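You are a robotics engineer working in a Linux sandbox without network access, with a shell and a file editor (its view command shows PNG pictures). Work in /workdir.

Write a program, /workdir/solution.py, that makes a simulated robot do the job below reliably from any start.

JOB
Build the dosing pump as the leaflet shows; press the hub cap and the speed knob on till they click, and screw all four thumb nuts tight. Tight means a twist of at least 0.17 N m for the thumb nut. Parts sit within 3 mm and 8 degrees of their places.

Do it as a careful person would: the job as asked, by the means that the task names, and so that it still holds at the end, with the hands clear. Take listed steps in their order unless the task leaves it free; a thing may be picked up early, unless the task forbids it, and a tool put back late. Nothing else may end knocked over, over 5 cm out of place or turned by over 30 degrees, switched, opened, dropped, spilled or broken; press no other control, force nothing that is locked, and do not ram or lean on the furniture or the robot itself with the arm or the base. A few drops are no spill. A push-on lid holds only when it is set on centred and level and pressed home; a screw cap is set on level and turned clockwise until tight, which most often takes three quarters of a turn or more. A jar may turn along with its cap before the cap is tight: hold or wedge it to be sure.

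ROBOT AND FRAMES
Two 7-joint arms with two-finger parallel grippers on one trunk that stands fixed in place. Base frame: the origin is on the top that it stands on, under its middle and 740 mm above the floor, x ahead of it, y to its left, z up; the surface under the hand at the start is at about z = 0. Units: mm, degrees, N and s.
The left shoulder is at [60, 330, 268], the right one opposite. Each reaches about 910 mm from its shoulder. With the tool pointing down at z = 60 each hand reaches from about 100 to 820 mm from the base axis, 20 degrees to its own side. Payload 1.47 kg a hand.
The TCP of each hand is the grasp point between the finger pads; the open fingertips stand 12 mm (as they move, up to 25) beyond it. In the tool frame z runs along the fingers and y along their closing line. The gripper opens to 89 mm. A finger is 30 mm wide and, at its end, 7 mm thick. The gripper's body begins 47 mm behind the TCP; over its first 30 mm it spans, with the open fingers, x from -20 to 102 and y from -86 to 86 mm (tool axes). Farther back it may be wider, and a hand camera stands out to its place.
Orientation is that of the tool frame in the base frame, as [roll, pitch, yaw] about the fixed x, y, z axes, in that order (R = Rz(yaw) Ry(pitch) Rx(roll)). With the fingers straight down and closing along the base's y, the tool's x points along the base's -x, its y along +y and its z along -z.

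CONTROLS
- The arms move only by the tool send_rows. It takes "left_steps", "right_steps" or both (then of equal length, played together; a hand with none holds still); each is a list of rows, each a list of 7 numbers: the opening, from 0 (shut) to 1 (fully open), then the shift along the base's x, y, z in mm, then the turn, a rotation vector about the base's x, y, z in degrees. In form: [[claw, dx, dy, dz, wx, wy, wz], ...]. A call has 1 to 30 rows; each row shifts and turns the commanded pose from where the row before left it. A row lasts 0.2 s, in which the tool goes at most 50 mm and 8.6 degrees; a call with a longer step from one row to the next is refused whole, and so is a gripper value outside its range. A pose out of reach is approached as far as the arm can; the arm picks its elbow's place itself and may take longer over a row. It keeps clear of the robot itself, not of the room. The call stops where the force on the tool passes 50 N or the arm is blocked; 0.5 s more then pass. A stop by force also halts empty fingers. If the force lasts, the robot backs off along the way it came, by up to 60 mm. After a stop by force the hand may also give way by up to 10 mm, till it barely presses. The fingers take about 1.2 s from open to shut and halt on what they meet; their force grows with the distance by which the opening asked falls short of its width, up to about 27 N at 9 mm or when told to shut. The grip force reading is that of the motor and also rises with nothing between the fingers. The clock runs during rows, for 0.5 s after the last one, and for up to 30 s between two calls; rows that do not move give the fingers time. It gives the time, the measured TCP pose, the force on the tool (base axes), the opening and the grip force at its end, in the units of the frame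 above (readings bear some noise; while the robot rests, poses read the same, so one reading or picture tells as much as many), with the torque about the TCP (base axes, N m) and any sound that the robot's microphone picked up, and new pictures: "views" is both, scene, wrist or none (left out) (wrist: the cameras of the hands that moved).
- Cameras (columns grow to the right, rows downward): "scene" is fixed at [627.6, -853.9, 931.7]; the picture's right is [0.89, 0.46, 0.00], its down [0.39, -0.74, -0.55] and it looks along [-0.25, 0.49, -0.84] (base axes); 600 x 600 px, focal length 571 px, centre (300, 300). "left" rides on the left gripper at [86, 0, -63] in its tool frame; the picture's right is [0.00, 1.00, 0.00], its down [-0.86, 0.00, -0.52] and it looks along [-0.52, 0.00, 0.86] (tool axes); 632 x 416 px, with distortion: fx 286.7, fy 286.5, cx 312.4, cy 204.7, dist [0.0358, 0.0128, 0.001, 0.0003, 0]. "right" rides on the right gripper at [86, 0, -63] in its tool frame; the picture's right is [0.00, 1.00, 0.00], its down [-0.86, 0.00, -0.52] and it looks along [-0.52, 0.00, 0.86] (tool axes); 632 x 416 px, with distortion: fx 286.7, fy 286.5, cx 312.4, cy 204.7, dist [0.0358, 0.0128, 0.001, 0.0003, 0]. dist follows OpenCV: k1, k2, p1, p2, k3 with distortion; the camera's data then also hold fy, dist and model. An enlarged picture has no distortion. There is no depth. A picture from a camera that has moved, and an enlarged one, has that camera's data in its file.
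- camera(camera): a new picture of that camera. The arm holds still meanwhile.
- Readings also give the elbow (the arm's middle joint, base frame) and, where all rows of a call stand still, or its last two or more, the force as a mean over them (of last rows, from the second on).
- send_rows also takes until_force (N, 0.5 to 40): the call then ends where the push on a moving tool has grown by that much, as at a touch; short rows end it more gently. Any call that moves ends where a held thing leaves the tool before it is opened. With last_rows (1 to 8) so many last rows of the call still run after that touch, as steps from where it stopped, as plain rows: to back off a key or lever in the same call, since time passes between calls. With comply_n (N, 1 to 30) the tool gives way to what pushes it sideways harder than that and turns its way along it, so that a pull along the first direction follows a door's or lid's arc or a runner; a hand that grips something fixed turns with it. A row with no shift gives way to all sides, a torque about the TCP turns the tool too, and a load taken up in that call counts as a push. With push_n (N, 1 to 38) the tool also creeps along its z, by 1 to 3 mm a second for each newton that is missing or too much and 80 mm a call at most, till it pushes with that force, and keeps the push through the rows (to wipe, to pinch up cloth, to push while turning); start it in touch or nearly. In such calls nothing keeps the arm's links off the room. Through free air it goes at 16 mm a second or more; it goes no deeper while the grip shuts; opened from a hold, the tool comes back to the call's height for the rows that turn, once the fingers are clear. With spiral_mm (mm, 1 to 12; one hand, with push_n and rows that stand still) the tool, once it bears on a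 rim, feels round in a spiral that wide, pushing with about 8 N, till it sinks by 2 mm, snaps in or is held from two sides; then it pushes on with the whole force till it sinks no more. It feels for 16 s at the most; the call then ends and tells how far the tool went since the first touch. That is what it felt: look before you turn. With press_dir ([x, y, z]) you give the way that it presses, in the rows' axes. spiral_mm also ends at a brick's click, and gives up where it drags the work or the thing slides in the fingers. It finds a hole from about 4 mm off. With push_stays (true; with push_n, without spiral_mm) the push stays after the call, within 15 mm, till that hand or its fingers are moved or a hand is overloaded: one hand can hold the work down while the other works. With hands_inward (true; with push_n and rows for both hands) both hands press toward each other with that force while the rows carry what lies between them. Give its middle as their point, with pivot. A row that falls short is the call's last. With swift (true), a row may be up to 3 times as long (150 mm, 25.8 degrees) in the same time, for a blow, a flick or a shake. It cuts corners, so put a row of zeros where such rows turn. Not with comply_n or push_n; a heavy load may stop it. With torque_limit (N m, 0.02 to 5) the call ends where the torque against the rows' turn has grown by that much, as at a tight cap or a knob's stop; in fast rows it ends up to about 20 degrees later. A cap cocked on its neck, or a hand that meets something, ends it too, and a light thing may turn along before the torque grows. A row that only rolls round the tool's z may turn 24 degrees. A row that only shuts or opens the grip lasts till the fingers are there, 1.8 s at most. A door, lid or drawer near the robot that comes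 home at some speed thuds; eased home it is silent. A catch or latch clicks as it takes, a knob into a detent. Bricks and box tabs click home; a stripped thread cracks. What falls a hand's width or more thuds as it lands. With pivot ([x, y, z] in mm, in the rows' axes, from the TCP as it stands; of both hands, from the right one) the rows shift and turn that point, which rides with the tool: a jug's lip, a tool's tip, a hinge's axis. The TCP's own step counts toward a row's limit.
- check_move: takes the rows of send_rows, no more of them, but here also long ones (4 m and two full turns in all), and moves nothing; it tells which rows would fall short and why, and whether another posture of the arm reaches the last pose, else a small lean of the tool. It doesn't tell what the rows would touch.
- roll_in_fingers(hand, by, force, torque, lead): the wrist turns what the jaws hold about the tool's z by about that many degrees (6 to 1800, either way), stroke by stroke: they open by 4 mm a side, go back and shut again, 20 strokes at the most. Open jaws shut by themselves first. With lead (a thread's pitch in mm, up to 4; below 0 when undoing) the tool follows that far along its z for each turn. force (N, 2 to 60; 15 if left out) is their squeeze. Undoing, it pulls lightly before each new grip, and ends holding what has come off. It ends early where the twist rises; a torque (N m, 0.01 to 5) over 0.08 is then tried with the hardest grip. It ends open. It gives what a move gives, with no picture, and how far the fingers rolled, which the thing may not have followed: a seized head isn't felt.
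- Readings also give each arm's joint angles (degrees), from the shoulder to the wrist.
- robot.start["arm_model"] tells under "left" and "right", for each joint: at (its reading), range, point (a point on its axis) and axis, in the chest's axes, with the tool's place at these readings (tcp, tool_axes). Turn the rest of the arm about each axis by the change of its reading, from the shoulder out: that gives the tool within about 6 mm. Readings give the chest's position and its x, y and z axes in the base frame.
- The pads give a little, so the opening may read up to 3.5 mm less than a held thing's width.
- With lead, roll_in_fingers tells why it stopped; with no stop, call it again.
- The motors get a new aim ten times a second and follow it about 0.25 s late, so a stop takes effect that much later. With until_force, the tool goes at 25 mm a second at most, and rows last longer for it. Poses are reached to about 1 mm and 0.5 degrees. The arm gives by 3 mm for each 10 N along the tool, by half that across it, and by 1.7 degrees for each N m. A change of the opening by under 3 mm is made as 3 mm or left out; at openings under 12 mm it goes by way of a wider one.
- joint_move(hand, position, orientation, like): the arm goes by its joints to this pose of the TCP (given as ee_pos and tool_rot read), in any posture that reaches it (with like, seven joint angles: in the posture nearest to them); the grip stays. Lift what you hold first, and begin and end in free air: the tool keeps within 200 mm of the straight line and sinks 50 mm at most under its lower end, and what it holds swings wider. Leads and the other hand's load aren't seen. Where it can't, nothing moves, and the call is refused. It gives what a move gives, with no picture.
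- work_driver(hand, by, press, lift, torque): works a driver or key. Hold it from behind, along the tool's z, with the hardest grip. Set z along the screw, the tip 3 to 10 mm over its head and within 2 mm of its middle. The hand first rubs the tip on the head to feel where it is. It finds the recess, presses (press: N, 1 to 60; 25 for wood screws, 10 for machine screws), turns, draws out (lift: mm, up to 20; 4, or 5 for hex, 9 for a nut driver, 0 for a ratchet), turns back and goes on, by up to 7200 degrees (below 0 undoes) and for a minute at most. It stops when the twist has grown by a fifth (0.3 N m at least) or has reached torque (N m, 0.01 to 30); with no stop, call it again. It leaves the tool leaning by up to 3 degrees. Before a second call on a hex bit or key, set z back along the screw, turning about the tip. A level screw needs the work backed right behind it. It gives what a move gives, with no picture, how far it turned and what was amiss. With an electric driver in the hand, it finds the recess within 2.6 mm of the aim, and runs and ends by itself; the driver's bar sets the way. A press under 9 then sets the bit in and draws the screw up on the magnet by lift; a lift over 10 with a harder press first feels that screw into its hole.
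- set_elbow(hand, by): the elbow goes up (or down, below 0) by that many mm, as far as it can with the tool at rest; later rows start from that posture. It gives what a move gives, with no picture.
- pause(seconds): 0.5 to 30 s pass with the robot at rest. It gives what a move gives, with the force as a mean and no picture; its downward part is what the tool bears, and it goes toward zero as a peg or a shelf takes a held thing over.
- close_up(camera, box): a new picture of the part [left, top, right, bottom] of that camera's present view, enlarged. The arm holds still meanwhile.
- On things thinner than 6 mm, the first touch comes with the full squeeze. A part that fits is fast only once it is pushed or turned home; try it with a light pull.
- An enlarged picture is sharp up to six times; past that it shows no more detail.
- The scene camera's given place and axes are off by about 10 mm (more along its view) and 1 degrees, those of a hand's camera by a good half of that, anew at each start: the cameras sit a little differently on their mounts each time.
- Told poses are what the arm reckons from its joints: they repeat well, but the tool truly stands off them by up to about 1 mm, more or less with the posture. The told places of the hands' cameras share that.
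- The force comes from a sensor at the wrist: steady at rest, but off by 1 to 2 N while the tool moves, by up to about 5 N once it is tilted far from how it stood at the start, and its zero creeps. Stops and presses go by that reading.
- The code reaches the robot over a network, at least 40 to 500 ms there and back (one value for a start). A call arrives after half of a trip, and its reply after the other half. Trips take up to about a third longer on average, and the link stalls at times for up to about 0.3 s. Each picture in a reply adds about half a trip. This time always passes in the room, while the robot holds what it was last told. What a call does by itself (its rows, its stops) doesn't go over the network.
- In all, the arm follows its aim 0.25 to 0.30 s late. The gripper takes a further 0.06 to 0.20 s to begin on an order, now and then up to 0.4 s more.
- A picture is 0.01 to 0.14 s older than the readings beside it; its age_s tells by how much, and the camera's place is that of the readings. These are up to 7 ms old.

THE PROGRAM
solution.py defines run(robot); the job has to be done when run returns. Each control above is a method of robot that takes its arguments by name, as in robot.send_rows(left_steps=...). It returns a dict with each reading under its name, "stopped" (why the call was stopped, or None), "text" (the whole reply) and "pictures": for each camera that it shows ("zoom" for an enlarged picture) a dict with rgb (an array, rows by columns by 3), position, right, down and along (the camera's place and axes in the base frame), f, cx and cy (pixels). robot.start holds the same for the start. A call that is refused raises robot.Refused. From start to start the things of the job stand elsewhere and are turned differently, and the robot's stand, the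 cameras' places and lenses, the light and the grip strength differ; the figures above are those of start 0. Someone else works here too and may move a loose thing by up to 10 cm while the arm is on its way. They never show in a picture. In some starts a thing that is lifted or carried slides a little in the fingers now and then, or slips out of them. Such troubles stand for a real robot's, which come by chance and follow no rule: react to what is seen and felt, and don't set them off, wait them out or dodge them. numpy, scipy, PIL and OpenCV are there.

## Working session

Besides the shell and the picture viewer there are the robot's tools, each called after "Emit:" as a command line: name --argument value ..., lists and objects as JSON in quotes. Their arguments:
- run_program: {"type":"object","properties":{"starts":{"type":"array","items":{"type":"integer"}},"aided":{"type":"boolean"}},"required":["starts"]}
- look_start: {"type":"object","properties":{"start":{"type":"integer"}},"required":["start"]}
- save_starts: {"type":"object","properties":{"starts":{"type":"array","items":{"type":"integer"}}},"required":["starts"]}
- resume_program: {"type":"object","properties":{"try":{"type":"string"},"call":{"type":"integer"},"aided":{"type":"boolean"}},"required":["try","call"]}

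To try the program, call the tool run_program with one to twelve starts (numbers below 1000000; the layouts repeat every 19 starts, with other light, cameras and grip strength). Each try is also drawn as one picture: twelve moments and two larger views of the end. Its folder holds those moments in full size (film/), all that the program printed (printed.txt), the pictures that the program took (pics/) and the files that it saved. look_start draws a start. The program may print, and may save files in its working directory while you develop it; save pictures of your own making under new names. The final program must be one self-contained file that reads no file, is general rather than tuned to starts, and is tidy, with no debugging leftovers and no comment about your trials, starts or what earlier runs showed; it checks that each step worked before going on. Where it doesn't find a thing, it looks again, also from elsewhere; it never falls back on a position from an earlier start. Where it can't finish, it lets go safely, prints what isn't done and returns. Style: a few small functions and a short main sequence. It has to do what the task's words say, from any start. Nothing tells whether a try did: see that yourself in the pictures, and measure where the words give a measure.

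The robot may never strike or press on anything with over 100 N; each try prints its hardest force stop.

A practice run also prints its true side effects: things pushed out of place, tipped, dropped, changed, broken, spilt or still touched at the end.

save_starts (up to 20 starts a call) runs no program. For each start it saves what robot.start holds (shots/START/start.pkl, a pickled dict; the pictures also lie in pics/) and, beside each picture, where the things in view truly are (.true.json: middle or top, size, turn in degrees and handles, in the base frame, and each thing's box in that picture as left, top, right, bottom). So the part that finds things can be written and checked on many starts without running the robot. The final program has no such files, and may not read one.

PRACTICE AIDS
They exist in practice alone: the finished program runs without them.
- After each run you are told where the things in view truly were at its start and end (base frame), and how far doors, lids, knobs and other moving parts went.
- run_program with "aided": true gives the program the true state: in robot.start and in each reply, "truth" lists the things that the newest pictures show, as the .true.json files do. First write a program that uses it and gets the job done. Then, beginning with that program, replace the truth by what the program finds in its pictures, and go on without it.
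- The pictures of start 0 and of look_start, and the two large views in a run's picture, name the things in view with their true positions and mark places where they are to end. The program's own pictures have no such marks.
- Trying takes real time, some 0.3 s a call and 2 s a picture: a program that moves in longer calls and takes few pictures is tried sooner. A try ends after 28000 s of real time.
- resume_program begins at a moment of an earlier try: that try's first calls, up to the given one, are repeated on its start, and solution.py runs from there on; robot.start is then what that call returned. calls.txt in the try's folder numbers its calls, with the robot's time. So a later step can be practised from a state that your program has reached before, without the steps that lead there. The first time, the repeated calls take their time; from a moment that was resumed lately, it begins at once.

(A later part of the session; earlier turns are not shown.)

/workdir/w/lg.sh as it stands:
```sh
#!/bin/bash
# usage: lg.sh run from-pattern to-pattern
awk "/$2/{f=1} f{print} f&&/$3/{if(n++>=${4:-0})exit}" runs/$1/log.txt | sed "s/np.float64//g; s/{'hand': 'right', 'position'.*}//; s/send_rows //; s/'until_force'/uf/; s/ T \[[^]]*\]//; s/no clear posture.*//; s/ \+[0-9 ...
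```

```bash
cd /workdir && for s in 58 67 75; do n=$(grep -n "wrist hangs" runs/028_start$s/log.txt | head -1 | cut -d: -f1); sed -n "$((n-14)),$((n+8))p" runs/028_start$s/log.txt | grep -v "fit#\|feel left" | sed "s/np.float64//g; s/send_rows //; s/'until_force'/uf/; s/{'hand': 'right', 'position'.*}//; s/ T \[[^]]*\]//" | cut -c1-200; echo; done; W=220 w/lg.sh 028_start62 "STEP 12" "Trying" | grep -v "feel left\|uf:" | head -60
```

```text
[ 387   576s  586r]   n=8 {uf: 6} [ 328.4 -343.3  117.3] w 57.5 F [0.3 0.  0.4] stopped in row 8 TOUCH
[ 390   579s  589r] CHECKPOINT 9 call 390
[ 390   579s  589r] === STEP 9 hub cap
[ 390   579s  589r] direct hub cap (78.8,-163.5,12.5 y-0.7 l180.0) None
[ 391   579s  594r] righting hub cap (78.8,-163.5,12.5 y-0.7 l180.0) ('pick', '(85.8,-151.5,29.9 roll167 tilt-22.0 wr288)', 'w', (22.0), 'tipping', 90, 'cost', (6.5))
[ 395   589s  597r]   set_elbow n=0 {'hand': 'right', 'by': 100} [  97.4 -130.7   86.6] w 27.5 F [ 1.7 -1.3 -2.1] J [ 49. -24.  27. 162.  17.  62.   1.] OOR: row 1
[ 395   589s  597r]   travel -> (97.4,-130.7,86.6 roll167 tilt-21.5 wr308) [ 49. -24.  27. 162.  17.  62.   1.]
[ 399   593s  600r]   n=6 {uf: 6} [  85.4 -151.1   29.5] w 27.5 F [-0.1 -0.4 -0.5] 
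[ 401   596s  601r] taken w 22.1 hold [-6.74  0.   21.27] nominal [-6.43  0.   21.32]
[ 406   607s  609r]   set_elbow n=0 {'hand': 'right', 'by': 100} [ 400.8 -645.9   84.3] w 22.1 F [-0.7  0.8 -0.5] J [  81.  -45. -154.  148.  -58.  -56.  -19.] 
Trying again, since the wrist hangs too low.
[ 410   612s  612r] REFUSED joint_move it found no way there; nothing moved
[ 414   617s  617r]   set_elbow n=0 {'hand': 'right', 'by': 100} [ 401.3 -647.    85.2] w 22.1 F [-0.5  0.5 -0.6] J [  98.  -41. -170.  146.  -58.  -66.  -10.] OOR: row 1
Trying again, since the wrist hangs too low.
[ 418   623s  620r] REFUSED joint_move it found no way there; nothing moved
[ 422   627s  624r]   set_elbow n=0 {'hand': 'right', 'by': 100} [ 401.7 -646.4   85.2] w 22.1 F [-0.7  0.6 -0.6] J [  84.  -43. -157.  147.  -59.  -57.  -16.] OOR: row 1
Trying again, since the wrist hangs too low.
[ 426   632s  628r] REFUSED joint_move it found no way there; nothing moved
[ 430   636s  631r]   set_elbow n=0 {'hand': 'right', 'by': 100} [ 401.2 -646.1   84.3] w 22.1 F [-0.2  0.9 -0.4] J [  87.  -43. -159.  147.  -58.  -60.  -16.] OOR: row 1

[ 271   441s  449r]   n=15 {uf: 6} [ 291.7 -277.5  105.7] w 17.2 F [-0.9 -0.4  0.6] stopped in row 15 TOUCH
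[ 274   444s  452r] CHECKPOINT 6 call 274
[ 274   444s  452r] === STEP 6 roller
[ 274   444s  452r] direct roller (138.3,-263.6,9.2 y127.8 l90.0) None
[ 274   444s  452r] direct roller (123.6,-224.9,0.2 y0.5 l0.0) None
[ 275   444s  455r] righting roller (138.3,-263.6,9.2 y127.8 l90.0) ('pick', '(158.1,-248.2,30.6 roll179 tilt-22.0 wr240)', 'w', (18.0), 'tipping', 90, 'cost', (6.9))
[ 278   451s  457r]   travel -> (175.2,-235.3,85.8 roll179 tilt-22.2 wr262) [ 24. -35.  17. 170.  10.  66.  -8.]
[ 281   455s  459r]   n=7 {uf: 6} [ 158.4 -249.6   30.4] w 23.2 F [-0.9 -0.3 -0.2] 
[ 283   458s  462r] taken w 18.1 hold [-14.85   0.    28.87] nominal [-15.27  -0.    29.24]
[ 288   470s  470r]   set_elbow n=0 {'hand': 'right', 'by': 100} [ 402.9 -646.5   84.7] w 18.1 F [-0.4  0.2  0.8] J [  72.  -48. -146.  149.  -56.  -50.  -24.] 
Trying again, since the wrist hangs too low.
[ 292   476s  474r] REFUSED joint_move it found no way there; nothing moved
[ 296   482s  478r]   set_elbow n=0 {'hand': 'right', 'by': 100} [ 404.2 -646.5   85.7] w 18.1 F [-0.4 -0.2  0.8] J [ 103.  -41. -174.  146.  -57.  -68.   -8.] OOR: row 1
Trying again, since the wrist hangs too low.
[ 300   488s  482r] REFUSED joint_move it found no way there; nothing moved
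[ 304   492s  486r]   set_elbow n=0 {'hand': 'right', 'by': 100} [ 403.9 -646.    85.1] w 18.1 F [-0.5  0.   0.9] J [  85.  -44. -157.  147.  -58.  -58.  -16.] OOR: row 1
Trying again, since the wrist hangs too low.
[ 308   498s  489r] REFUSED joint_move it found no way there; nothing moved
[ 312   503s  494r]   set_elbow n=0 {'hand': 'right', 'by': 100} [ 403.6 -647.2   85.4] w 18.1 F [-0.4  0.   0.6] J [  88.  -43. -160.  147.  -59.  -59.  -14.] OOR: row 1

[ 238   464s  446r] CHECKPOINT 6 call 238
[ 238   464s  446r] === STEP 6 roller
[ 238   464s  446r] direct roller (281.6,-99.4,9.6 y124.0 l90.0) None
[ 238   464s  446r] direct roller (217.3,-379.0,0.6 y0.3 l0.0) None
[ 239   464s  450r] righting roller (281.6,-99.4,9.6 y124.0 l90.0) ('pick', '(302.4,-85.4,31.0 roll171 tilt-22.0 wr455)', 'w', (18.0), 'tipping', 90, 'cost', (6.9))
[ 243   476s  453r]   set_elbow n=0 {'hand': 'right', 'by': 100} [320.9 -73.1  86.8] w 23.7 F [ 0.   0.  -0.1] J [ 86.  13. -44. 128.  13.  65.  -1.] OOR: row 1
[ 243   476s  453r]   travel -> (320.9,-73.1,86.8 roll172 tilt-21.9 wr477) [ 86.  13. -44. 128.  13.  65.  -1.]
[ 246   480s  456r]   n=7 {uf: 6} [303.2 -84.8  30.3] w 23.7 F [ 0.1  0.  -0.2] 
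[ 248   484s  459r] taken w 17.9 hold [-16.16   0.    29.07] nominal [-15.27   0.    29.24]
[ 253   498s  468r]   set_elbow n=0 {'hand': 'right', 'by': 100} [ 374.8 -618.9   87.3] w 17.9 F [ 0.1  0.  -0.2] J [  28.  -84. -115.  141. -160.    2.   55.] 
Trying again, since the wrist hangs too low.
[ 257   504s  473r] REFUSED joint_move it found no way there; nothing moved
[ 261   510s  477r]   set_elbow n=0 {'hand': 'right', 'by': 100} [ 375.6 -617.7   85.9] w 17.9 F [ 0.1 -0.3 -0.2] J [  30.  -81. -112.  140. -174.    2.   73.] OOR: row 1
Trying again, since the wrist hangs too low.
[ 265   516s  481r] REFUSED joint_move it found no way there; nothing moved
[ 269   523s  486r]   set_elbow n=0 {'hand': 'right', 'by': 100} [ 375.3 -618.8   86.2] w 17.9 F [-0.1  0.  -0.1] J [  30.  -81. -113.  141. -171.    2.   69.] OOR: row 1
Trying again, since the wrist hangs too low.
[ 273   530s  490r] REFUSED joint_move it found no way there; nothing moved
[ 277   537s  496r]   set_elbow n=0 {'hand': 'right', 'by': 100} [ 375.3 -619.2   86.7] w 17.9 F [ 0.  -0.2  0. ] J [  30.  -81. -113.  140. -170.    1.   69.] OOR: row 1

[ 470   792s] === STEP 12 outlet fitting
[ 470   792s] direct outlet fitting (590.2,-622.9,0.5 y-141.3 l0.0) None
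[ 471   792s] righting outlet fitting (590.2,-622.9,0.5 y-141.3 l0.0) ('pick', '(588.5,-620.8,38.1 roll157 tilt-0.0 wr603)', 'w', (17.6), 'tipping', 0, 'cost', (1.7))
[ 474   800s]   travel -> (588.6,-620.9,98.4 roll157 tilt0.1 wr603) [-18.  34. -13.  93.   8.  54.  17.]
[ 475   800s]   fit#175 FITTING (590.3,-623.2,0.5 y-141.4 l0.0) d=[ 0.04 -0.35  0.  ] t=[ 0.    0.   -0.09] share=0.69 spread=0.68 len=217
[ 479   808s] taken w 18.0 hold [ 2.92 -0.   37.8 ] nominal [ 2.7 -0.  37.6]
[ 482   811s]   travel -> (423.6,-650.1,98.1 roll180 tilt0.2 wr483) [-26.  14. -16. 124.   6.  43.  -4.]
[ 483   811s]   fit#176 FITTING (426.0,-652.2,60.0 y-131.3 l0.3) d=[ 0.2  -0.17 -0.3 ] t=[0.21 0.49 0.13] share=0.70 spread=0.69 len=160
[ 483   811s] hold [ 3.05  0.04 38.12] axis [  0.5   -0.17 -57.3 ] w 18.0
[ 489   820s]   travel -> (424.5,-650.4,139.6 roll180 tilt0.3 wr484) [-25.   9. -17. 122.   4.  49.  -3.]
[ 490   820s]   fit#177 FITTING (426.3,-652.0,0.5 y-131.6 l0.0) d=[-0.23  0.55  0.  ] t=[  -0.     -0.   -131.61] share=0.71 spread=0.70 len=218
[ 490   820s]   fit#178 FITTING (426.3,-652.0,0.5 y-131.6 l0.0) d=[-0.01 -0.01  0.  ] t=[0.   0.   0.06] share=0.70 spread=0.69 len=219
[ 490   820s] noted outlet fitting (426.3,-652.0,0.5 y-131.6 l0.0)
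[ 490   820s] examine outlet fitting [ 424.52 -650.71    0.47] -> ('outlet fitting', array([ 424.28, -650.18,   15.  ]), '(426.3,-652.0,0.5 y-131.6 l0.0)')
[ 490   820s] direct outlet fitting (426.3,-652.0,0.5 y-131.6 l0.0) None
[ 491   820s] righting outlet fitting (426.3,-652.0,0.5 y-131.6 l0.0) ('pick', '(422.8,-648.8,32.1 roll180 tilt-0.0 wr483)', 'w', (17.6), 'tipping', 0, 'cost', (1.6))
[ 494   828s]   travel -> (422.0,-649.0,91.6 roll180 tilt0.1 wr482) [-25.  14. -16. 124.   6.  42.  -4.]
[ 495   828s]   fit#179 FITTING (426.4,-652.0,0.5 y-131.5 l0.0) d=[0.09 0.   0.  ] t=[0. 0. 0.] share=0.70 spread=0.68 len=218
[ 499   835s] taken w 18.0 hold [ 4.63  0.   31.4 ] nominal [ 4.7  0.  31.6]
[ 502   837s]   travel -> (422.8,-649.5,91.6 roll180 tilt-0.1 wr484) [-25.  14. -17. 124.   6.  42.  -4.]
[ 503   837s]   fit#180 FITTING (426.0,-652.5,60.1 y-131.6 l0.6) d=[-0.09 -0.03 -0.09] t=[ 0.1   0.54 -0.14] share=0.69 spread=0.66 len=149
[ 503   837s] hold [ 4.46  0.16 31.51] axis [  0.47  -0.28 -57.3 ] w 18.0
[ 509   847s]   travel -> (424.4,-650.5,139.7 roll180 tilt-0.2 wr486) [-24.  10. -17. 121.   4.  50.  -2.]
[ 510   847s]   fit#181 FITTING (426.6,-652.2,0.5 y-131.7 l0.0) d=[ 0.01 -0.03  0.  ] t=[  -0.     -0.   -131.73] share=0.72 spread=0.71 len=218
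[ 510   847s]   fit#182 FITTING (426.6,-652.2,0.5 y-131.7 l0.0) d=[ 0. -0.  0.] t=[ 0.  0. -0.] share=0.72 spread=0.71 len=218
[ 510   847s] noted outlet fitting (426.6,-652.2,0.5 y-131.7 l0.0)
[ 510   847s] examine outlet fitting [ 424.54 -650.36    0.47] -> ('outlet fitting', array([ 424.56, -650.38,   15.  ]), '(426.6,-652.2,0.5 y-131.7 l0.0)')
[ 510   847s] direct outlet fitting (426.6,-652.2,0.5 y-131.7 l0.0) None
[ 511   847s] righting outlet fitting (426.6,-652.2,0.5 y-131.7 l0.0) ('pick', '(423.1,-649.1,32.1 roll180 tilt-0.0 wr483)', 'w', (17.6), 'tipping', 0, 'cost', (1.6))
[ 514   854s]   travel -> (422.8,-649.5,91.7 roll180 tilt-0.2 wr484) [-25.  14. -17. 124.   6.  43.  -4.]
[ 515   854s]   fit#183 FITTING (426.6,-652.2,0.5 y-131.7 l0.0) d=[ 0.01 -0.06  0.  ] t=[0.   0.   0.06] share=0.70 spread=0.69 len=216
[ 519   861s] taken w 18.0 hold [ 4.77  0.   32.2 ] nominal [ 4.7  0.  31.6]
[ 522   862s]   travel -> (423.0,-649.2,93.0 roll180 tilt0.0 wr483) [-25.  14. -17. 124.   6.  42.  -4.]
[ 523   862s]   fit#184 FITTING (426.5,-652.5,60.5 y-130.9 l0.5) d=[ 0.06 -0.21 -0.27] t=[0.3  0.36 0.42] share=0.68 spread=0.65 len=151
[ 523   862s] hold [ 4.83  0.1  32.49] axis [  0.47  -0.01 -57.3 ] w 18.0
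[ 529   872s]   travel -> (424.1,-650.4,139.7 roll180 tilt0.1 wr484) [-24.   9. -18. 121.   4.  50.  -3.]
[ 530   872s]   fit#185 FITTING (426.5,-651.6,0.5 y-131.8 l0.0) d=[0.18 0.28 0.  ] t=[  -0.     -0.   -131.76] share=0.73 spread=0.71 len=219
[ 530   872s]   fit#186 FITTING (426.5,-651.6,0.5 y-131.7 l0.0) d=[-0.01 -0.    0.  ] t=[0.   0.   0.05] share=0.73 spread=0.71 len=219
[ 530   872s] noted outlet fitting (426.5,-651.6,0.5 y-131.7 l0.0)
[ 530   872s] examine outlet fitting [ 424.33 -650.04    0.47] -> ('outlet fitting', array([ 424.5 , -649.76,   15.  ]), '(426.5,-651.6,0.5 y-131.7 l0.0)')
[ 530   872s] direct outlet fitting (426.5,-651.6,0.5 y-131.7 l0.0) None
[ 531   872s] righting outlet fitting (426.5,-651.6,0.5 y-131.7 l0.0) ('pick', '(423.0,-648.4,32.1 roll180 tilt-0.0 wr483)', 'w', (17.6), 'tipping', 0, 'cost', (1.6))
[ 534   880s]   travel -> (423.3,-648.2,92.0 roll180 tilt0.0 wr483) [-24.  14. -17. 124.   7.  42.  -4.]
[ 535   880s]   fit#187 FITTING (426.7,-651.9,0.5 y-131.7 l0.0) d=[ 0.23 -0.36  0.  ] t=[ 0.    0.   -0.01] share=0.71 spread=0.70 len=217
[ 539   887s] taken w 18.0 hold [ 4.57 -0.   31.8 ] nominal [ 4.7 -0.  31.6]
[ 542   889s]   travel -> (422.3,-649.0,92.1 roll180 tilt0.0 wr483) [-24.  14. -18. 124.   6.  42.  -4.]
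[ 543   889s]   fit#188 FITTING (425.3,-651.7,60.4 y-131.4 l0.5) d=[-0.35  0.19  0.12] t=[0.19 0.48 0.1 ] share=0.68 spread=0.64 len=149
[ 543   889s] hold [ 4.06  0.13 31.7 ] axis [  0.49  -0.17 -57.3 ] w 18.0
[ 549   899s]   travel -> (424.5,-651.2,140.7 roll180 tilt0.0 wr486) [-24.  10. -18. 121.   4.  50.  -3.]
[ 550   899s]   fit#189 FITTING (426.8,-652.6,0.5 y-131.7 l0.0) d=[ 0.46 -0.05  0.  ] t=[  -0.     -0.   -131.66] share=0.73 spread=0.71 len=219
[ 550   899s]   fit#190 FITTING (426.8,-652.6,0.5 y-131.7 l0.0) d=[ 0. -0.  0.] t=[0. 0. 0.] share=0.73 spread=0.71 len=219
[ 550   899s] noted outlet fitting (426.8,-652.6,0.5 y-131.7 l0.0)
[ 550   899s] examine outlet fitting [ 424.33 -650.79    0.47] -> ('outlet fitting', array([ 424.79, -650.83,   15.  ]), '(426.8,-652.6,0.5 y-131.7 l0.0)')
[ 550   899s] direct outlet fitting (426.8,-652.6,0.5 y-131.7 l0.0) None
[ 551   899s] righting outlet fitting (426.8,-652.6,0.5 y-131.7 l0.0) ('pick', '(423.3,-649.5,32.1 roll180 tilt-0.0 wr484)', 'w', (17.6), 'tipping', 0, 'cost', (1.6))
[ 554   906s]   travel -> (423.0,-649.6,92.0 roll180 tilt-0.1 wr484) [-24.  14. -18. 124.   6.  42.  -4.]
[ 555   906s]   fit#191 FITTING (426.7,-652.7,0.5 y-131.6 l0.0) d=[-0.07 -0.09  0.  ] t=[0.   0.   0.07] share=0.68 spread=0.67 len=216
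[ 559   913s] taken w 18.0 hold [ 4.62  0.   31.6 ] nominal [ 4.7 -0.  31.6]
[ 562   915s]   travel -> (422.8,-648.4,91.5 roll180 tilt-0.1 wr483) [-24.  14. -18. 124.   6.  42.  -4.]
[ 563   915s]   fit#192 FITTING (426.0,-651.7,59.7 y-131.3 l0.6) d=[-0.14 -0.31 -0.15] t=[0.27 0.38 0.21] share=0.62 spread=0.58 len=171
```

```bash
cd /workdir && wc -l src/*.py && cat src/a_geometry.py src/e_hand.py
```

```text
  193 src/a_geometry.py
  181 src/b_vision.py
   91 src/c_models.py
   97 src/d_survey.py
  226 src/e_hand.py
   84 src/f_kinds.py
   83 src/g_bench.py
  179 src/h_find.py
  235 src/i_handle.py
  202 src/j_build.py
 1571 total
"""Builds the dosing pump with the right arm, guided by the camera on its hand.

Each part is a small geometric model that is fitted to the edges in the pictures: where it lies,
how it sits in the fingers, and whether it has reached its seat. Units are mm, degrees and N.
"""
import itertools
from contextlib import suppress
from dataclasses import dataclass
from functools import lru_cache

import cv2
import numpy as np
from numpy.linalg import det, inv, norm
from scipy.optimize import least_squares
from scipy.spatial import ConvexHull
from scipy.spatial.transform import Rotation


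class Trouble(Exception):
    """A step did not work."""


class Lost(Trouble):
    """A part is nowhere to be seen."""


class OutOfReach(Trouble):
    """The hand has no free way to where it should go."""


# ---------------------------------------------------------------- poses (4 x 4 matrices)

X, Y, Z = np.eye(3)


def frame(position=(0, 0, 0), turn=(0, 0, 0)):
    pose = np.eye(4)
    pose[:3, :3] = Rotation.from_rotvec(np.array(turn, float), degrees=True).as_matrix()
    pose[:3, 3] = position
    return pose


def at(x=0, y=0, z=0, yaw=0):
    return frame((x, y, z), yaw * Z)


def apply(pose, points):
    return np.asarray(points, float) @ pose[:3, :3].T + pose[:3, 3]


def nudged(pose, shift=(0, 0, 0), turn=(0, 0, 0)):
    """The pose shifted, and turned about its own origin, along the base's axes."""
    return frame(pose[:3, 3] + shift, turn) @ frame(-pose[:3, 3]) @ pose


def turn_between(start, end):
    return Rotation.from_matrix(end[:3, :3] @ start[:3, :3].T).as_rotvec(degrees=True)


def move_between(start, end):
    return np.r_[(end - start)[:3, 3], turn_between(start, end)]


def heading(vector):
    return np.degrees(np.arctan2(vector[1], vector[0]))


def polar(radius, angle, z=0):
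    return np.array([radius * np.cos(np.radians(angle)), radius * np.sin(np.radians(angle)), z])


def wrap(angle, period=360):
    return (angle + period / 2) % period - period / 2


def lean(pose):
    return np.degrees(np.arccos(np.clip(pose[2, 2], -1, 1)))


def unit(vectors):
    return vectors / (norm(vectors, axis=-1, keepdims=True) + 1e-12)


def cheapest(options):
    """Options that begin with their cost, in order and without the hopeless ones."""
    return sorted((option for option in options if option[0] < 40), key=lambda option: option[0])


# ---------------------------------------------------------------- shapes

def circle(radius, z=0, x=0, y=0):
    count = 24 if radius < 6 else 40
    return np.array([polar(radius, angle, z) + (x, y, 0) for angle in np.arange(count) * 360 / count])


def lathe(*profile, x=0, y=0):
    return np.vstack([circle(radius, z, x, y) for radius, z in profile])


def rectangle(xs, ys, z):
    return np.array([(xs[i], ys[j], z) for i, j in ((0, 0), (1, 0), (1, 1), (0, 1))], float)


def box(xs, ys, zs):
    return np.vstack([rectangle(xs, ys, z) for z in zs])


def rounded_square(half, radius, z):
    return np.array([polar((half - radius) * 2 ** .5, corner, z) + polar(radius, corner + step)
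                     for corner in (45, 135, 225, 315) for step in (-45, -27, -9, 9, 27, 45)])


def triangle(side, tip, z):
    """A triangle with cut corners, from the distances of its sides and tips; one tip is at +x."""
    half = (2 * side - tip) / 3 ** .5
    return np.vstack([apply(at(yaw=yaw), [(tip, -half, z), (tip, half, z)]) for yaw in (0, 120, 240)])


def ball(points):
    middle = (points.min(0) + points.max(0)) / 2
    return middle, norm(points - middle, axis=1).max()


def surface_points(hull, spacing):
    """Points spread over a convex hull."""
    points = []
    for corners in hull.points[hull.simplices]:
        count = int(np.ceil(norm(corners - np.roll(corners, 1, 0), axis=1).max() / spacing))
        shares = [(i, j, count - i - j) for i in range(count + 1) for j in range(count + 1 - i)]
        points.append(np.array(shares) @ corners / count)
    points = np.vstack([hull.points] + points)
    return points[np.unique((points / spacing * 1.5).round(), axis=0, return_index=True)[1]]


class Shape:
    """Convex solids, and closed rims that lie on their top or bottom faces."""

    def __init__(self, solids, top_rims=(), bottom_rims=(), spacing=1.0):
        self.corners = np.vstack(solids)
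        self.middle, self.radius = ball(self.corners)
        self.balls = [ball(solid) for solid in solids]
        self.planes, self.skins, edges = [], [], []
        for solid in solids:
            hull = ConvexHull(solid)
            self.planes.append(np.unique(hull.equations.round(5), axis=0))
            self.skins.append(surface_points(hull, max(4, 2 * spacing)))
            normals = hull.equations[:, :3]
            for face, (corners, neighbours) in enumerate(zip(hull.simplices, hull.neighbors)):
                for k, other in enumerate(neighbours):
                    bend = normals[face] @ normals[other]
                    if face < other and bend < .9999:
                        ends = solid[np.delete(corners, k)]
                        edges.append((*ends, normals[face], normals[other], bend < .9))
        for rims, normal in ((top_rims, Z), (bottom_rims, -Z)):
            edges += [(a, b, normal, normal, True) for rim in rims for a, b in zip(rim, np.roll(rim, 1, 0))]
        pieces = []
        for a, b, *faces in edges:
            count = int(np.ceil(norm(b - a) / spacing))
            pieces += [(a + (b - a) * (k + .5) / count, (b - a) / count, *faces) for k in range(count)]
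        self.points, self.spans, self.left, self.right, self.sharp = map(np.array, zip(*pieces))

    def hides(self, pose, points, eye):
        """Tells for each point whether the shape stands between it and the eye."""
        points, eye = apply(inv(pose), points), apply(inv(pose), eye)
        hidden, rays = np.zeros(len(points), bool), unit(points - eye)
        for planes, (middle, radius) in zip(self.planes, self.balls):
            near = norm(np.cross(middle - eye, rays), axis=1) < radius
            start = points[near] @ planes[:, :3].T + planes[:, 3] + .25
            rate = planes[:, :3] @ eye + planes[:, 3] + .25 - start + 1e-9
            crossing = -start / rate
            hidden[near] |= np.where(rate < 0, crossing, 0).max(1) < np.where(rate > 0, crossing, 1).min(1)
        return hidden

    def outline(self, pose, view):
        """The edge pieces that the view shows: their points, directions and lengths."""
        sight = apply(inv(pose), view.eye) - self.points
        left, right = (self.left * sight).sum(1) > 0, (self.right * sight).sum(1) > 0
        drawn = (left != right) | (self.sharp & left)
        points, spans = apply(pose, self.points[drawn]), self.spans[drawn] @ pose[:3, :3].T
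        keep = view.shows(points)
        if len(self.planes) > 1:
            keep &= ~self.hides(pose, points, view.eye)
        points, spans = points[keep], spans[keep]
        return points, unit(spans), norm(np.cross(spans, unit(points - view.eye)), axis=1)

    def foot(self, pose):
        return apply(pose, self.corners)[:, 2].min()

    def rested(self, attitude, place):
        """The pose with this attitude in which the shape's middle stands over the place, its foot on it."""
        pose = nudged(attitude, place - apply(attitude, self.middle))
        return nudged(pose, (place[2] - self.foot(pose)) * Z)


# ---------------------------------------------------------------- the hand

GAP = 3  # between an open finger and the part
WRIST = 300  # behind the TCP


def tool_pose(position, yaw, tilt=0):
    """The fingers point down with the camera behind the yaw's direction; a tilt swings them to its side."""
    return frame(position, yaw * Z) @ frame(turn=(tilt + 180) * Y)


def backed(pose, distance):
    return pose @ at(z=-distance)


def raised(pose, distance):
    return nudged(pose, distance * Z)


def wrist(pose):
    """Where the wrist is, seen from the arm's foot, and how far it is rolled; 180 is the middle of its range."""
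    place = backed(pose, WRIST)[:3, 3] - BASE
    return norm(place[:2]), heading(place), (heading(pose[:, 1]) - 90 - heading(place)) % 360


def steep(pose):
    """Whether the fingers are nearer to level than to upright."""
    return pose[2, 2] > -.7


def strain(pose):
    """How awkward a pose is for the arm. A steep tool must point sideways, or the wrist would hang under it."""
    radius, _, roll = wrist(pose)
    if radius < 176 or steep(pose) and abs(roll - 180) < 55:
        return np.inf
    return (abs(roll - 180) / 130) ** 6 + max(0, 215 - radius, radius - 700) / 7


def hand_boxes(width):
    """The room that the hand takes while it opens from this width: x from, x to, |y| from, |y| to, z up to."""
    tip, inner, outer = max(finger_reach(width), finger_reach(width + 2 * GAP)), width / 2, width / 2 + GAP
    finger = [(15, 7.5, 0), (8.5, 14, 8), (14, 20, 37), (14, 33, 49), (7, 50, 58)]
    body = [(-20, 20, 0, 52, -47), (0, 102, 0, 24, -47), (-42, 42, 0, 55, -77), (-58, 58, 0, 58, -210)]
    return [(-half, half, inner, outer + thick, tip - back) for half, thick, back in finger] + body


def clearance(points, pose, boxes, ahead=0):
    """The least sideways gap between the points and the hand as it goes that far ahead along its z."""
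    corners = [(x, side * y, z) for *xs, _, y, z in boxes for x in xs for side in (-1, 1)]
    if apply(pose, corners)[:, 2].min() < 0:
        return -1
    x, y, z = apply(inv(pose), points).T
    near = (abs(x) < 130) & (abs(y) < 120) & (z > -380)
    x, y, z = x[near], abs(y[near]), z[near]
    return min(np.max([x0 - x, x - x1, y0 - y, y - y1], axis=0)[z < end + ahead].min(initial=25)
               for x0, x1, y0, y1, end in boxes)


def swing(start, goal, height, ramp=.25, spacing=22):
    """Poses from start to goal in which the wrist goes round the arm's foot, and the tool by way of a height."""
    first, last = np.array(wrist(start)), np.array(wrist(goal))
    last[1] = first[1] + wrap(last[1] - first[1])
    _, sweep, roll = last - first
    tipping = turn_between(start, nudged(goal, turn=-(sweep + roll) * Z))
    window = (.6, 1) if steep(goal) else (0, .4) if steep(start) else (0, 1)
    turning = abs(sweep + roll) + norm(tipping) / np.ptp(window)
    steps = max(norm((goal - start)[:3, 3]) + 2 * abs(sweep), 5 * turning) / spacing
    stages = np.array([(0, start[2, 3]), (ramp, height), (1 - ramp, height), (1, goal[2, 3])])
    path = []
    for a, b in zip(stages, stages[1:]):
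        count = int(np.ceil(norm((b - a) * (steps, 1 / spacing))))
        for share, z in np.linspace(a, b, count + 1)[1:]:
            tipped = nudged(start, turn=tipping * np.interp(share, window, (0, 1)))
            pose = nudged(tipped, turn=(sweep + roll) * share * Z)
            pose[:3, 3] = (BASE + polar(*(first + (last - first) * share)[:2]) + WRIST * pose[:3, 2]) * (1, 1, 0) + z * Z
            path.append(pose)
    return path[:-1] + [goal]


class Hand:
    """The right hand and its camera. Its pose is as measured; rows go on from its aim."""

    def __init__(self, robot):
        self.robot, self.claw, self.mount, self.aim, self.heard = robot, 1., np.eye(4), np.eye(4), ''
        self.read(robot.start)
        self.aim, self.idle, self.lens = self.pose, self.force, robot.start['pictures']['right']
        self.camera = inv(self.pose) @ told_pose(self.lens)

    def read(self, reply):
        """Takes in a reply. A small miss of the aim is mostly the arm's jitter; a large one means it has moved."""
        self.pose = frame(reply['right_ee_pos'])
        self.pose[:3, :3] = Rotation.from_euler('xyz', reply['right_tool_rot'], degrees=True).as_matrix()
        self.width, self.force, self.joints = (reply[f'right_{name}'] for name in ('width', 'ft_force', 'joint angles'))
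        self.heard += str(reply.get('heard') or '')
        miss = move_between(self.aim, self.pose)
        self.aim = nudged(self.aim, *np.split(miss * np.where(abs(miss) > 1.2, 1, .25), 2))
        return reply['stopped']

    def call(self, control, **arguments):
        try:
            return getattr(self.robot, control)(**arguments)
        except self.robot.Refused as refusal:
            raise Trouble(f'the robot refused a move: {refusal}') from refusal

    def rows(self, path, step, turn):
        rows = []
        for start, end in zip([self.aim] + path, path):
            move = move_between(start, end)
            count = int(max(norm(move[:3]) / step, norm(move[3:]) / turn)) + 1
            rows += [[self.claw, *(move / count).tolist()]] * count
        return rows

    def send(self, rows, **options):
        """Plays the rows; gives the reason if they were stopped."""
        for first in range(0, len(rows), 30):
            for row in rows[first:first + 30]:
                self.aim = nudged(self.aim, row[1:4], row[4:])
            stopped = self.read(self.call('send_rows', right_steps=rows[first:first + 30], **options))
            if stopped:
                return stopped
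        return None

    def stay(self, count, **options):
        return self.send([[self.claw] + [0.] * 6] * count, **options)

    def follow(self, path, step=48):
        stopped = self.send(self.rows(path, step, 8.4))
        if not stopped and 1.5 < abs(move_between(self.pose, path[-1])).max() < 12:
            stopped = self.send(self.rows(path[-1:], step, 8.4))
        if stopped or abs(move_between(self.pose, path[-1])).max() > 5:
            raise Trouble(f'the arm {stopped or "fell short"}')
        self.idle = self.force

    def lift(self, distance):
        """Goes straight up, or back along the fingers if they reach in toward the arm's foot."""
        back = backed if self.aim[2, 0] < -.1 else raised
        self.follow([back(self.aim, distance / 4), back(self.aim, distance)], 20)

    def feel(self, goal, step, force):
        """Goes straight to the goal, or until it meets something, and eases off; gives the distance left."""
        stopped = self.send(self.rows([goal], step, 1.5), until_force=force)
        left = norm(self.pose[:3, 3] - goal[:3, 3])
        if not stopped and left > 1.5 and norm(self.force) > 3:
            self.aim = goal
            self.send(self.rows([self.pose], 10, 1.5))
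        return left

    def sink(self, z, step, force):
        """Feels straight down to a height; gives the height that is left."""
        self.feel(raised(self.aim, z - self.aim[2, 3]), step, force)
        return self.pose[2, 3] - z

    def ease_in(self, z, force):
        """Presses down toward a height and gives way to where a chamfer pushes it; tells whether it got there."""
        for _ in range(4):
            if self.pose[2, 3] > z:
                self.stay(4, push_n=force)
            if self.pose[2, 3] > z:
                aside = np.subtract(self.force, self.idle) * (1, 1, 0)
                self.send([[self.claw, *(aside * .6 / max(norm(aside), 1)).tolist(), 0., 0., 0.]])
        return self.pose[2, 3] <= z

    def grip(self, width):
        self.claw = float(np.clip(width / 88.8, 0, 1))
        self.stay(2)

    def roll(self, turns, torque):
        """Screws down what is between the fingers and leaves them open; tells whether it has come tight."""
        left, tight = turns * 360, False
        while left > 30 and not tight:
            reply = self.call('roll_in_fingers', hand='right', by=min(left, 1800), force=20, torque=torque, lead=PITCH)
            self.read(reply)
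            self.aim, self.claw = self.pose, self.width / 88.8
            left, tight = left - max(reply['fingers rolled'], 120), 'rose to the torque' in reply['text']
        return tight

    def keep_posture(self):
        """Keeps the elbow and the wrist up, away from the table."""
        if abs(self.joints[2]) > 25:
            with suppress(Trouble):
                self.read(self.call('set_elbow', hand='right', by=100))
        if steep(self.pose) and self.joints[5] < 10:
            raise Trouble('the wrist hangs too low')

    def unwind(self):
        """Goes up and takes a plain posture, in which the wrist can roll far either way."""
        bearing = heading(self.pose[:3, 3] - BASE)
        rest = tool_pose(BASE + polar(380, bearing, 340), bearing + 180)
        with suppress(Trouble):
            self.lift(max(300 - self.pose[2, 3], 0))
        with suppress(Trouble):
            angles = Rotation.from_matrix(rest[:3, :3]).as_euler('xyz', degrees=True)
            self.read(self.call('joint_move', hand='right', position=rest[:3, 3].tolist(), orientation=angles.tolist(),
                                like=[float(bearing), -15, 0, 110, 0, 95, 0]))
        self.aim = self.pose

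    def reaches(self, path, onward):
        rows = self.rows([*path[::-1 - len(path) // 25][::-1], *onward], 2000, 170)
        return 'short' not in self.call('check_move', right_steps=rows)['text']

    def foresee(self, pose, screens=()):
        """The view that the camera would have from this pose of the tool."""
        return View(self.lens, pose @ self.camera @ self.mount, screens)

    def look(self, point=None, radius=None, screens=()):
        """A new picture, enlarged around a point if one is given."""
        if point is None:
            picture = self.call('camera', camera='right')['pictures']['right']
        else:
            whole = self.foresee(self.pose)
            half = np.clip(radius / whole.pixel(point), 36, 200)
            middle = np.clip(whole.project(point), half, whole.size - half)
            area = [int(value) for value in (*(middle - half), *(middle + half))]
            picture = self.call('close_up', camera='right', box=area)['pictures']['zoom']
        return View(picture, told_pose(picture) @ self.mount, [(fingers(round(self.width)), self.pose), *screens])


def park_left_arm(robot):
    place, rows = np.array(robot.start['left_ee_pos'], float), []
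    for goal in (np.array([*place[:2], max(place[2], 400)]), np.array([230, 170, 560])):
        count = int(norm(goal - place) / 45) + 1
        rows += [[1., *((goal - place) / count).tolist(), 0., 0., 0.]] * count
        place = goal
    robot.send_rows(left_steps=rows)
```

```bash
cd /workdir && cat src/f_kinds.py src/g_bench.py
```

```text
# ---------------------------------------------------------------- the kinds of parts and how they are gripped

ROUND, THIRDS = range(0, 360, 15), range(0, 360, 120)


@dataclass
class Grip:
    pose: np.ndarray  # of the tool, in the part's frame
    width: float
    cost: float = 0
    tipping: float = 0  # how far the hand tilts on before it sets the part down again
    hold: np.ndarray = None  # the part's pose in the tool's frame, if the fingers turn it as they close


def grips(width, tips, yaws=(0,), offsets=((0, 0),), cost=0):
    """Grips from above with the fingertips at these heights; those listed first are preferred."""
    return [Grip(at(yaw=yaw) @ tool_pose((x, y, tip + finger_reach(width)), 0), width, cost + .4 * i + .3 * j)
            for i, tip in enumerate(tips) for j, (x, y) in enumerate(offsets) for yaw in yaws]


@dataclass(eq=False)
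class Kind:
    name: str
    shape: Shape
    grips: list
    turns: tuple = ROUND  # the turns about its axis that leave it looking the same
    paint: tuple = ()  # its range of hues; None for black
    count: int = 1
    two_way: bool = False  # either end may be up
    face: float = 0  # on a large part, the height of the face by which it is found
    stand: float = 0  # the height of its foot where it is laid out
    tray_places: tuple = ()

    @property
    def round(self):
        return self.turns in (ROUND, THIRDS)

    def attitudes(self):
        """The ways in which it can rest on a table."""
        period = 360 // len(self.turns)
        yaws = [0] if self.turns is ROUND else range(0, period, 6)
        tips = [0] if self.two_way or self.face else [0, 180]
        poses = [at(yaw=yaw) @ frame(turn=tip * X) for tip in tips for yaw in yaws]
        if np.ptp(self.shape.corners[:, 2]) > 10 and not self.face:
            sides = [90 * X] if self.turns is ROUND else [-90 * X, 90 * Y, -90 * Y]
            poses += [at(yaw=yaw) @ frame(turn=side) for side in sides for yaw in range(0, 180 if self.two_way else 360, 10)]
        return poses


@dataclass(eq=False)
class Thing:
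    shape: Shape
    pose: np.ndarray
    kind: Kind = None

    @property
    def middle(self):
        return apply(self.pose, self.shape.middle)


BESIDE = ((0, 0), (5, 0), (-5, 0))
DISC_YAWS = range(0, 120, 15)
FITTING_GRIPS = [Grip(tool_pose((0, -10, tip + finger_reach(17.6)), yaw), 17.6, cost)
                 for tip, cost in ((9, 0), (15, .5)) for yaw in (90, 270)]
WALL_GRIPS = [Grip(at(yaw=yaw) @ tool_pose((0, 40, 44 + finger_reach(20)), turn), 20)
              for yaw in (0, 90, 270) for turn in (0, 180)]
YELLOW = (30, 75)

THRUST_WASHER = Kind('thrust washer', WASHER, grips(30, (-.8, .5)), two_way=True, stand=20, tray_places=[(70, 55)])
DRIVE_DISC = Kind('drive disc', DRIVE, grips(58, (0, 1.5), DISC_YAWS), THIRDS, None, stand=20, tray_places=[(-75, 55)])
ROLLER_PIN = Kind('roller pin', PIN, grips(8, (20,), offsets=BESIDE), count=3, two_way=True,
                  stand=4, tray_places=[(-75, -15), (-25, -15), (25, -15)])
YELLOW_ROLLER = Kind('roller', ROLLER, grips(18, (6, 13.5), offsets=BESIDE), paint=YELLOW, count=3, two_way=True)
KEEPER_DISC = Kind('keeper disc', KEEPER, grips(58, (1.2,), DISC_YAWS), THIRDS, (8, 34), stand=20, tray_places=[(0, 55)])
HUB_CAP = Kind('hub cap', CAP, grips(22, (4,), offsets=BESIDE), paint=(85, 170))
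TRACK_HOUSING = Kind('track housing', HOUSING, WALL_GRIPS, (0,), face=56)
INLET = Kind('inlet fitting', FITTING, FITTING_GRIPS, (0,), (185, 235))
OUTLET = Kind('outlet fitting', FITTING, FITTING_GRIPS, (0,), (-20, 12))
PUMP_COVER = Kind('cover', COVER, grips(22, (7,), range(0, 90, 15)), (0, 90, 180, 270), face=5, stand=20)
THUMB_NUT = Kind('thumb nut', NUT, grips(25, (5,), offsets=BESIDE), paint=YELLOW, count=4)
SPEED_KNOB = Kind('speed knob', KNOB, grips(28, (4, 9), offsets=BESIDE), paint=None)
KINDS = [TRACK_HOUSING, PUMP_COVER, KEEPER_DISC, DRIVE_DISC, THRUST_WASHER, ROLLER_PIN,
         HUB_CAP, THUMB_NUT, YELLOW_ROLLER, INLET, OUTLET, SPEED_KNOB]


# ---------------------------------------------------------------- the bench: what stands where, and moving among it

class Bench:
    """The things on the table as far as they are known, and the hand that works among them."""

    def __init__(self, robot):
        self.hand = Hand(robot)
        self.room = [Thing(TRUNK, at()), Thing(ARM_FOOT, frame(BASE)), Thing(WALL, TABLE)]
        self.boards, self.loose = [], []
        self.pump = {}  # the motor, under None, and the part of each finished step
        self.held, self.hold = None, None  # the thing in the fingers and its pose in the tool's frame
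        self.rest = None  # the attitude in which the held thing can be set down
        self.last_seen = None  # where the thing last handled should be
        self.misses = []  # poses of the tool at which a grip came to nothing
        self.views, self.balance, self.level = [], np.ones(3), 0

    def lacks(self, kind):
        return sum(thing.kind is kind for thing in self.loose + list(self.pump.values())) < kind.count

    def seat(self, step):
        return self.pump[step.on].pose @ step.seat

    def shift_pump(self, pose):
        change = pose @ inv(self.pump[None].pose)
        for thing in self.pump.values():
            thing.pose = change @ thing.pose

    def screens(self, *without):
        things = self.room + self.boards + self.loose + list(self.pump.values())
        return [(thing.shape, thing.pose) for thing in things if thing not in without]

    def obstacles(self, *without):
        return np.vstack([apply(pose, skin) for shape, pose in self.screens(*without) for skin in shape.skins])

    def ground(self, point):
        """The level of the table, a board or the pump under a point."""
        points = self.obstacles(*self.room, *self.loose)
        return points[norm((points - point)[:, :2], axis=1) < 7, 2].max(initial=self.level)

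    def look(self, shape, pose, margin, *without):
        """An enlarged view of a shape that is expected at this pose."""
        screens = self.screens(*without)
        if self.held and self.held not in without:
            screens.append((self.held.shape, self.hand.pose @ self.hold))
        return self.hand.look(apply(pose, shape.middle), shape.radius + margin, screens)

    def sight(self, pose, point, *without):
        """How much of the space round a point the camera would see from this pose of the tool."""
        return self.hand.foresee(pose, self.screens(*without)).shows(point + circle(9)).mean()

    def route(self, goal, *onward):
        """The lowest free path to the goal, if the arm can follow it and go on to further poses; or None."""
        start, points, boxes = self.hand.aim, self.obstacles(), hand_boxes(self.hand.width)
        if self.held:
            corners = apply(self.hold, self.held.shape.corners)
            boxes.append((corners[:, 0].min(), corners[:, 0].max(), 0, abs(corners[:, 1]).max(), corners[:, 2].max()))
        least = min(12, *(clearance(points, pose, boxes, 15) - 1 for pose in (start, goal)))
        lowest = max(start[2, 3], goal[2, 3], 70 + max(part[-1] for part in boxes))
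        heights = np.arange(lowest, max(lowest, 380) + 1, 35)
        paths = (swing(start, goal, height, ramp) for height in heights for ramp in (.25, 0))
        free = (path for path in paths if all(clearance(points, pose, boxes, 15) > least for pose in path))
        return next((path for path in itertools.islice(free, 3) if self.hand.reaches(path, onward)), None)

    def travel(self, goals):
        """Goes to the first of the goals to which there is a way."""
        path = next(filter(None, map(self.route, goals)), None)
        if not path:
            raise OutOfReach('there is no free way')
        self.hand.follow(path[::-2][::-1])
        self.hand.keep_posture()

    def face(self, point, distance, roll=180, tilt=0):
        """Brings the camera to bear on a point, with a roll and a tilt as near to these as give a free view."""
        outward, points, boxes = heading(point - BASE), self.obstacles(), hand_boxes(self.hand.width)
        options = []
        for r, t, extra in itertools.product(range(30, 331, 30), (-20, 0, 20, 40), (0, 60, 120)):
            pose = backed(tool_pose(point, outward + r, t), distance + extra)
            options.append((abs(r - roll) / 60 + abs(t - tilt) / 20 + extra / 40 + strain(pose), pose))
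        free = (option for option in cheapest(options) if clearance(points, option[1], boxes, 20) > 15)
        judged = [(cost - 5 * self.sight(pose, point), pose) for cost, pose in itertools.islice(free, 40)]
        self.travel(pose for _, pose in cheapest(judged)[:12])
```

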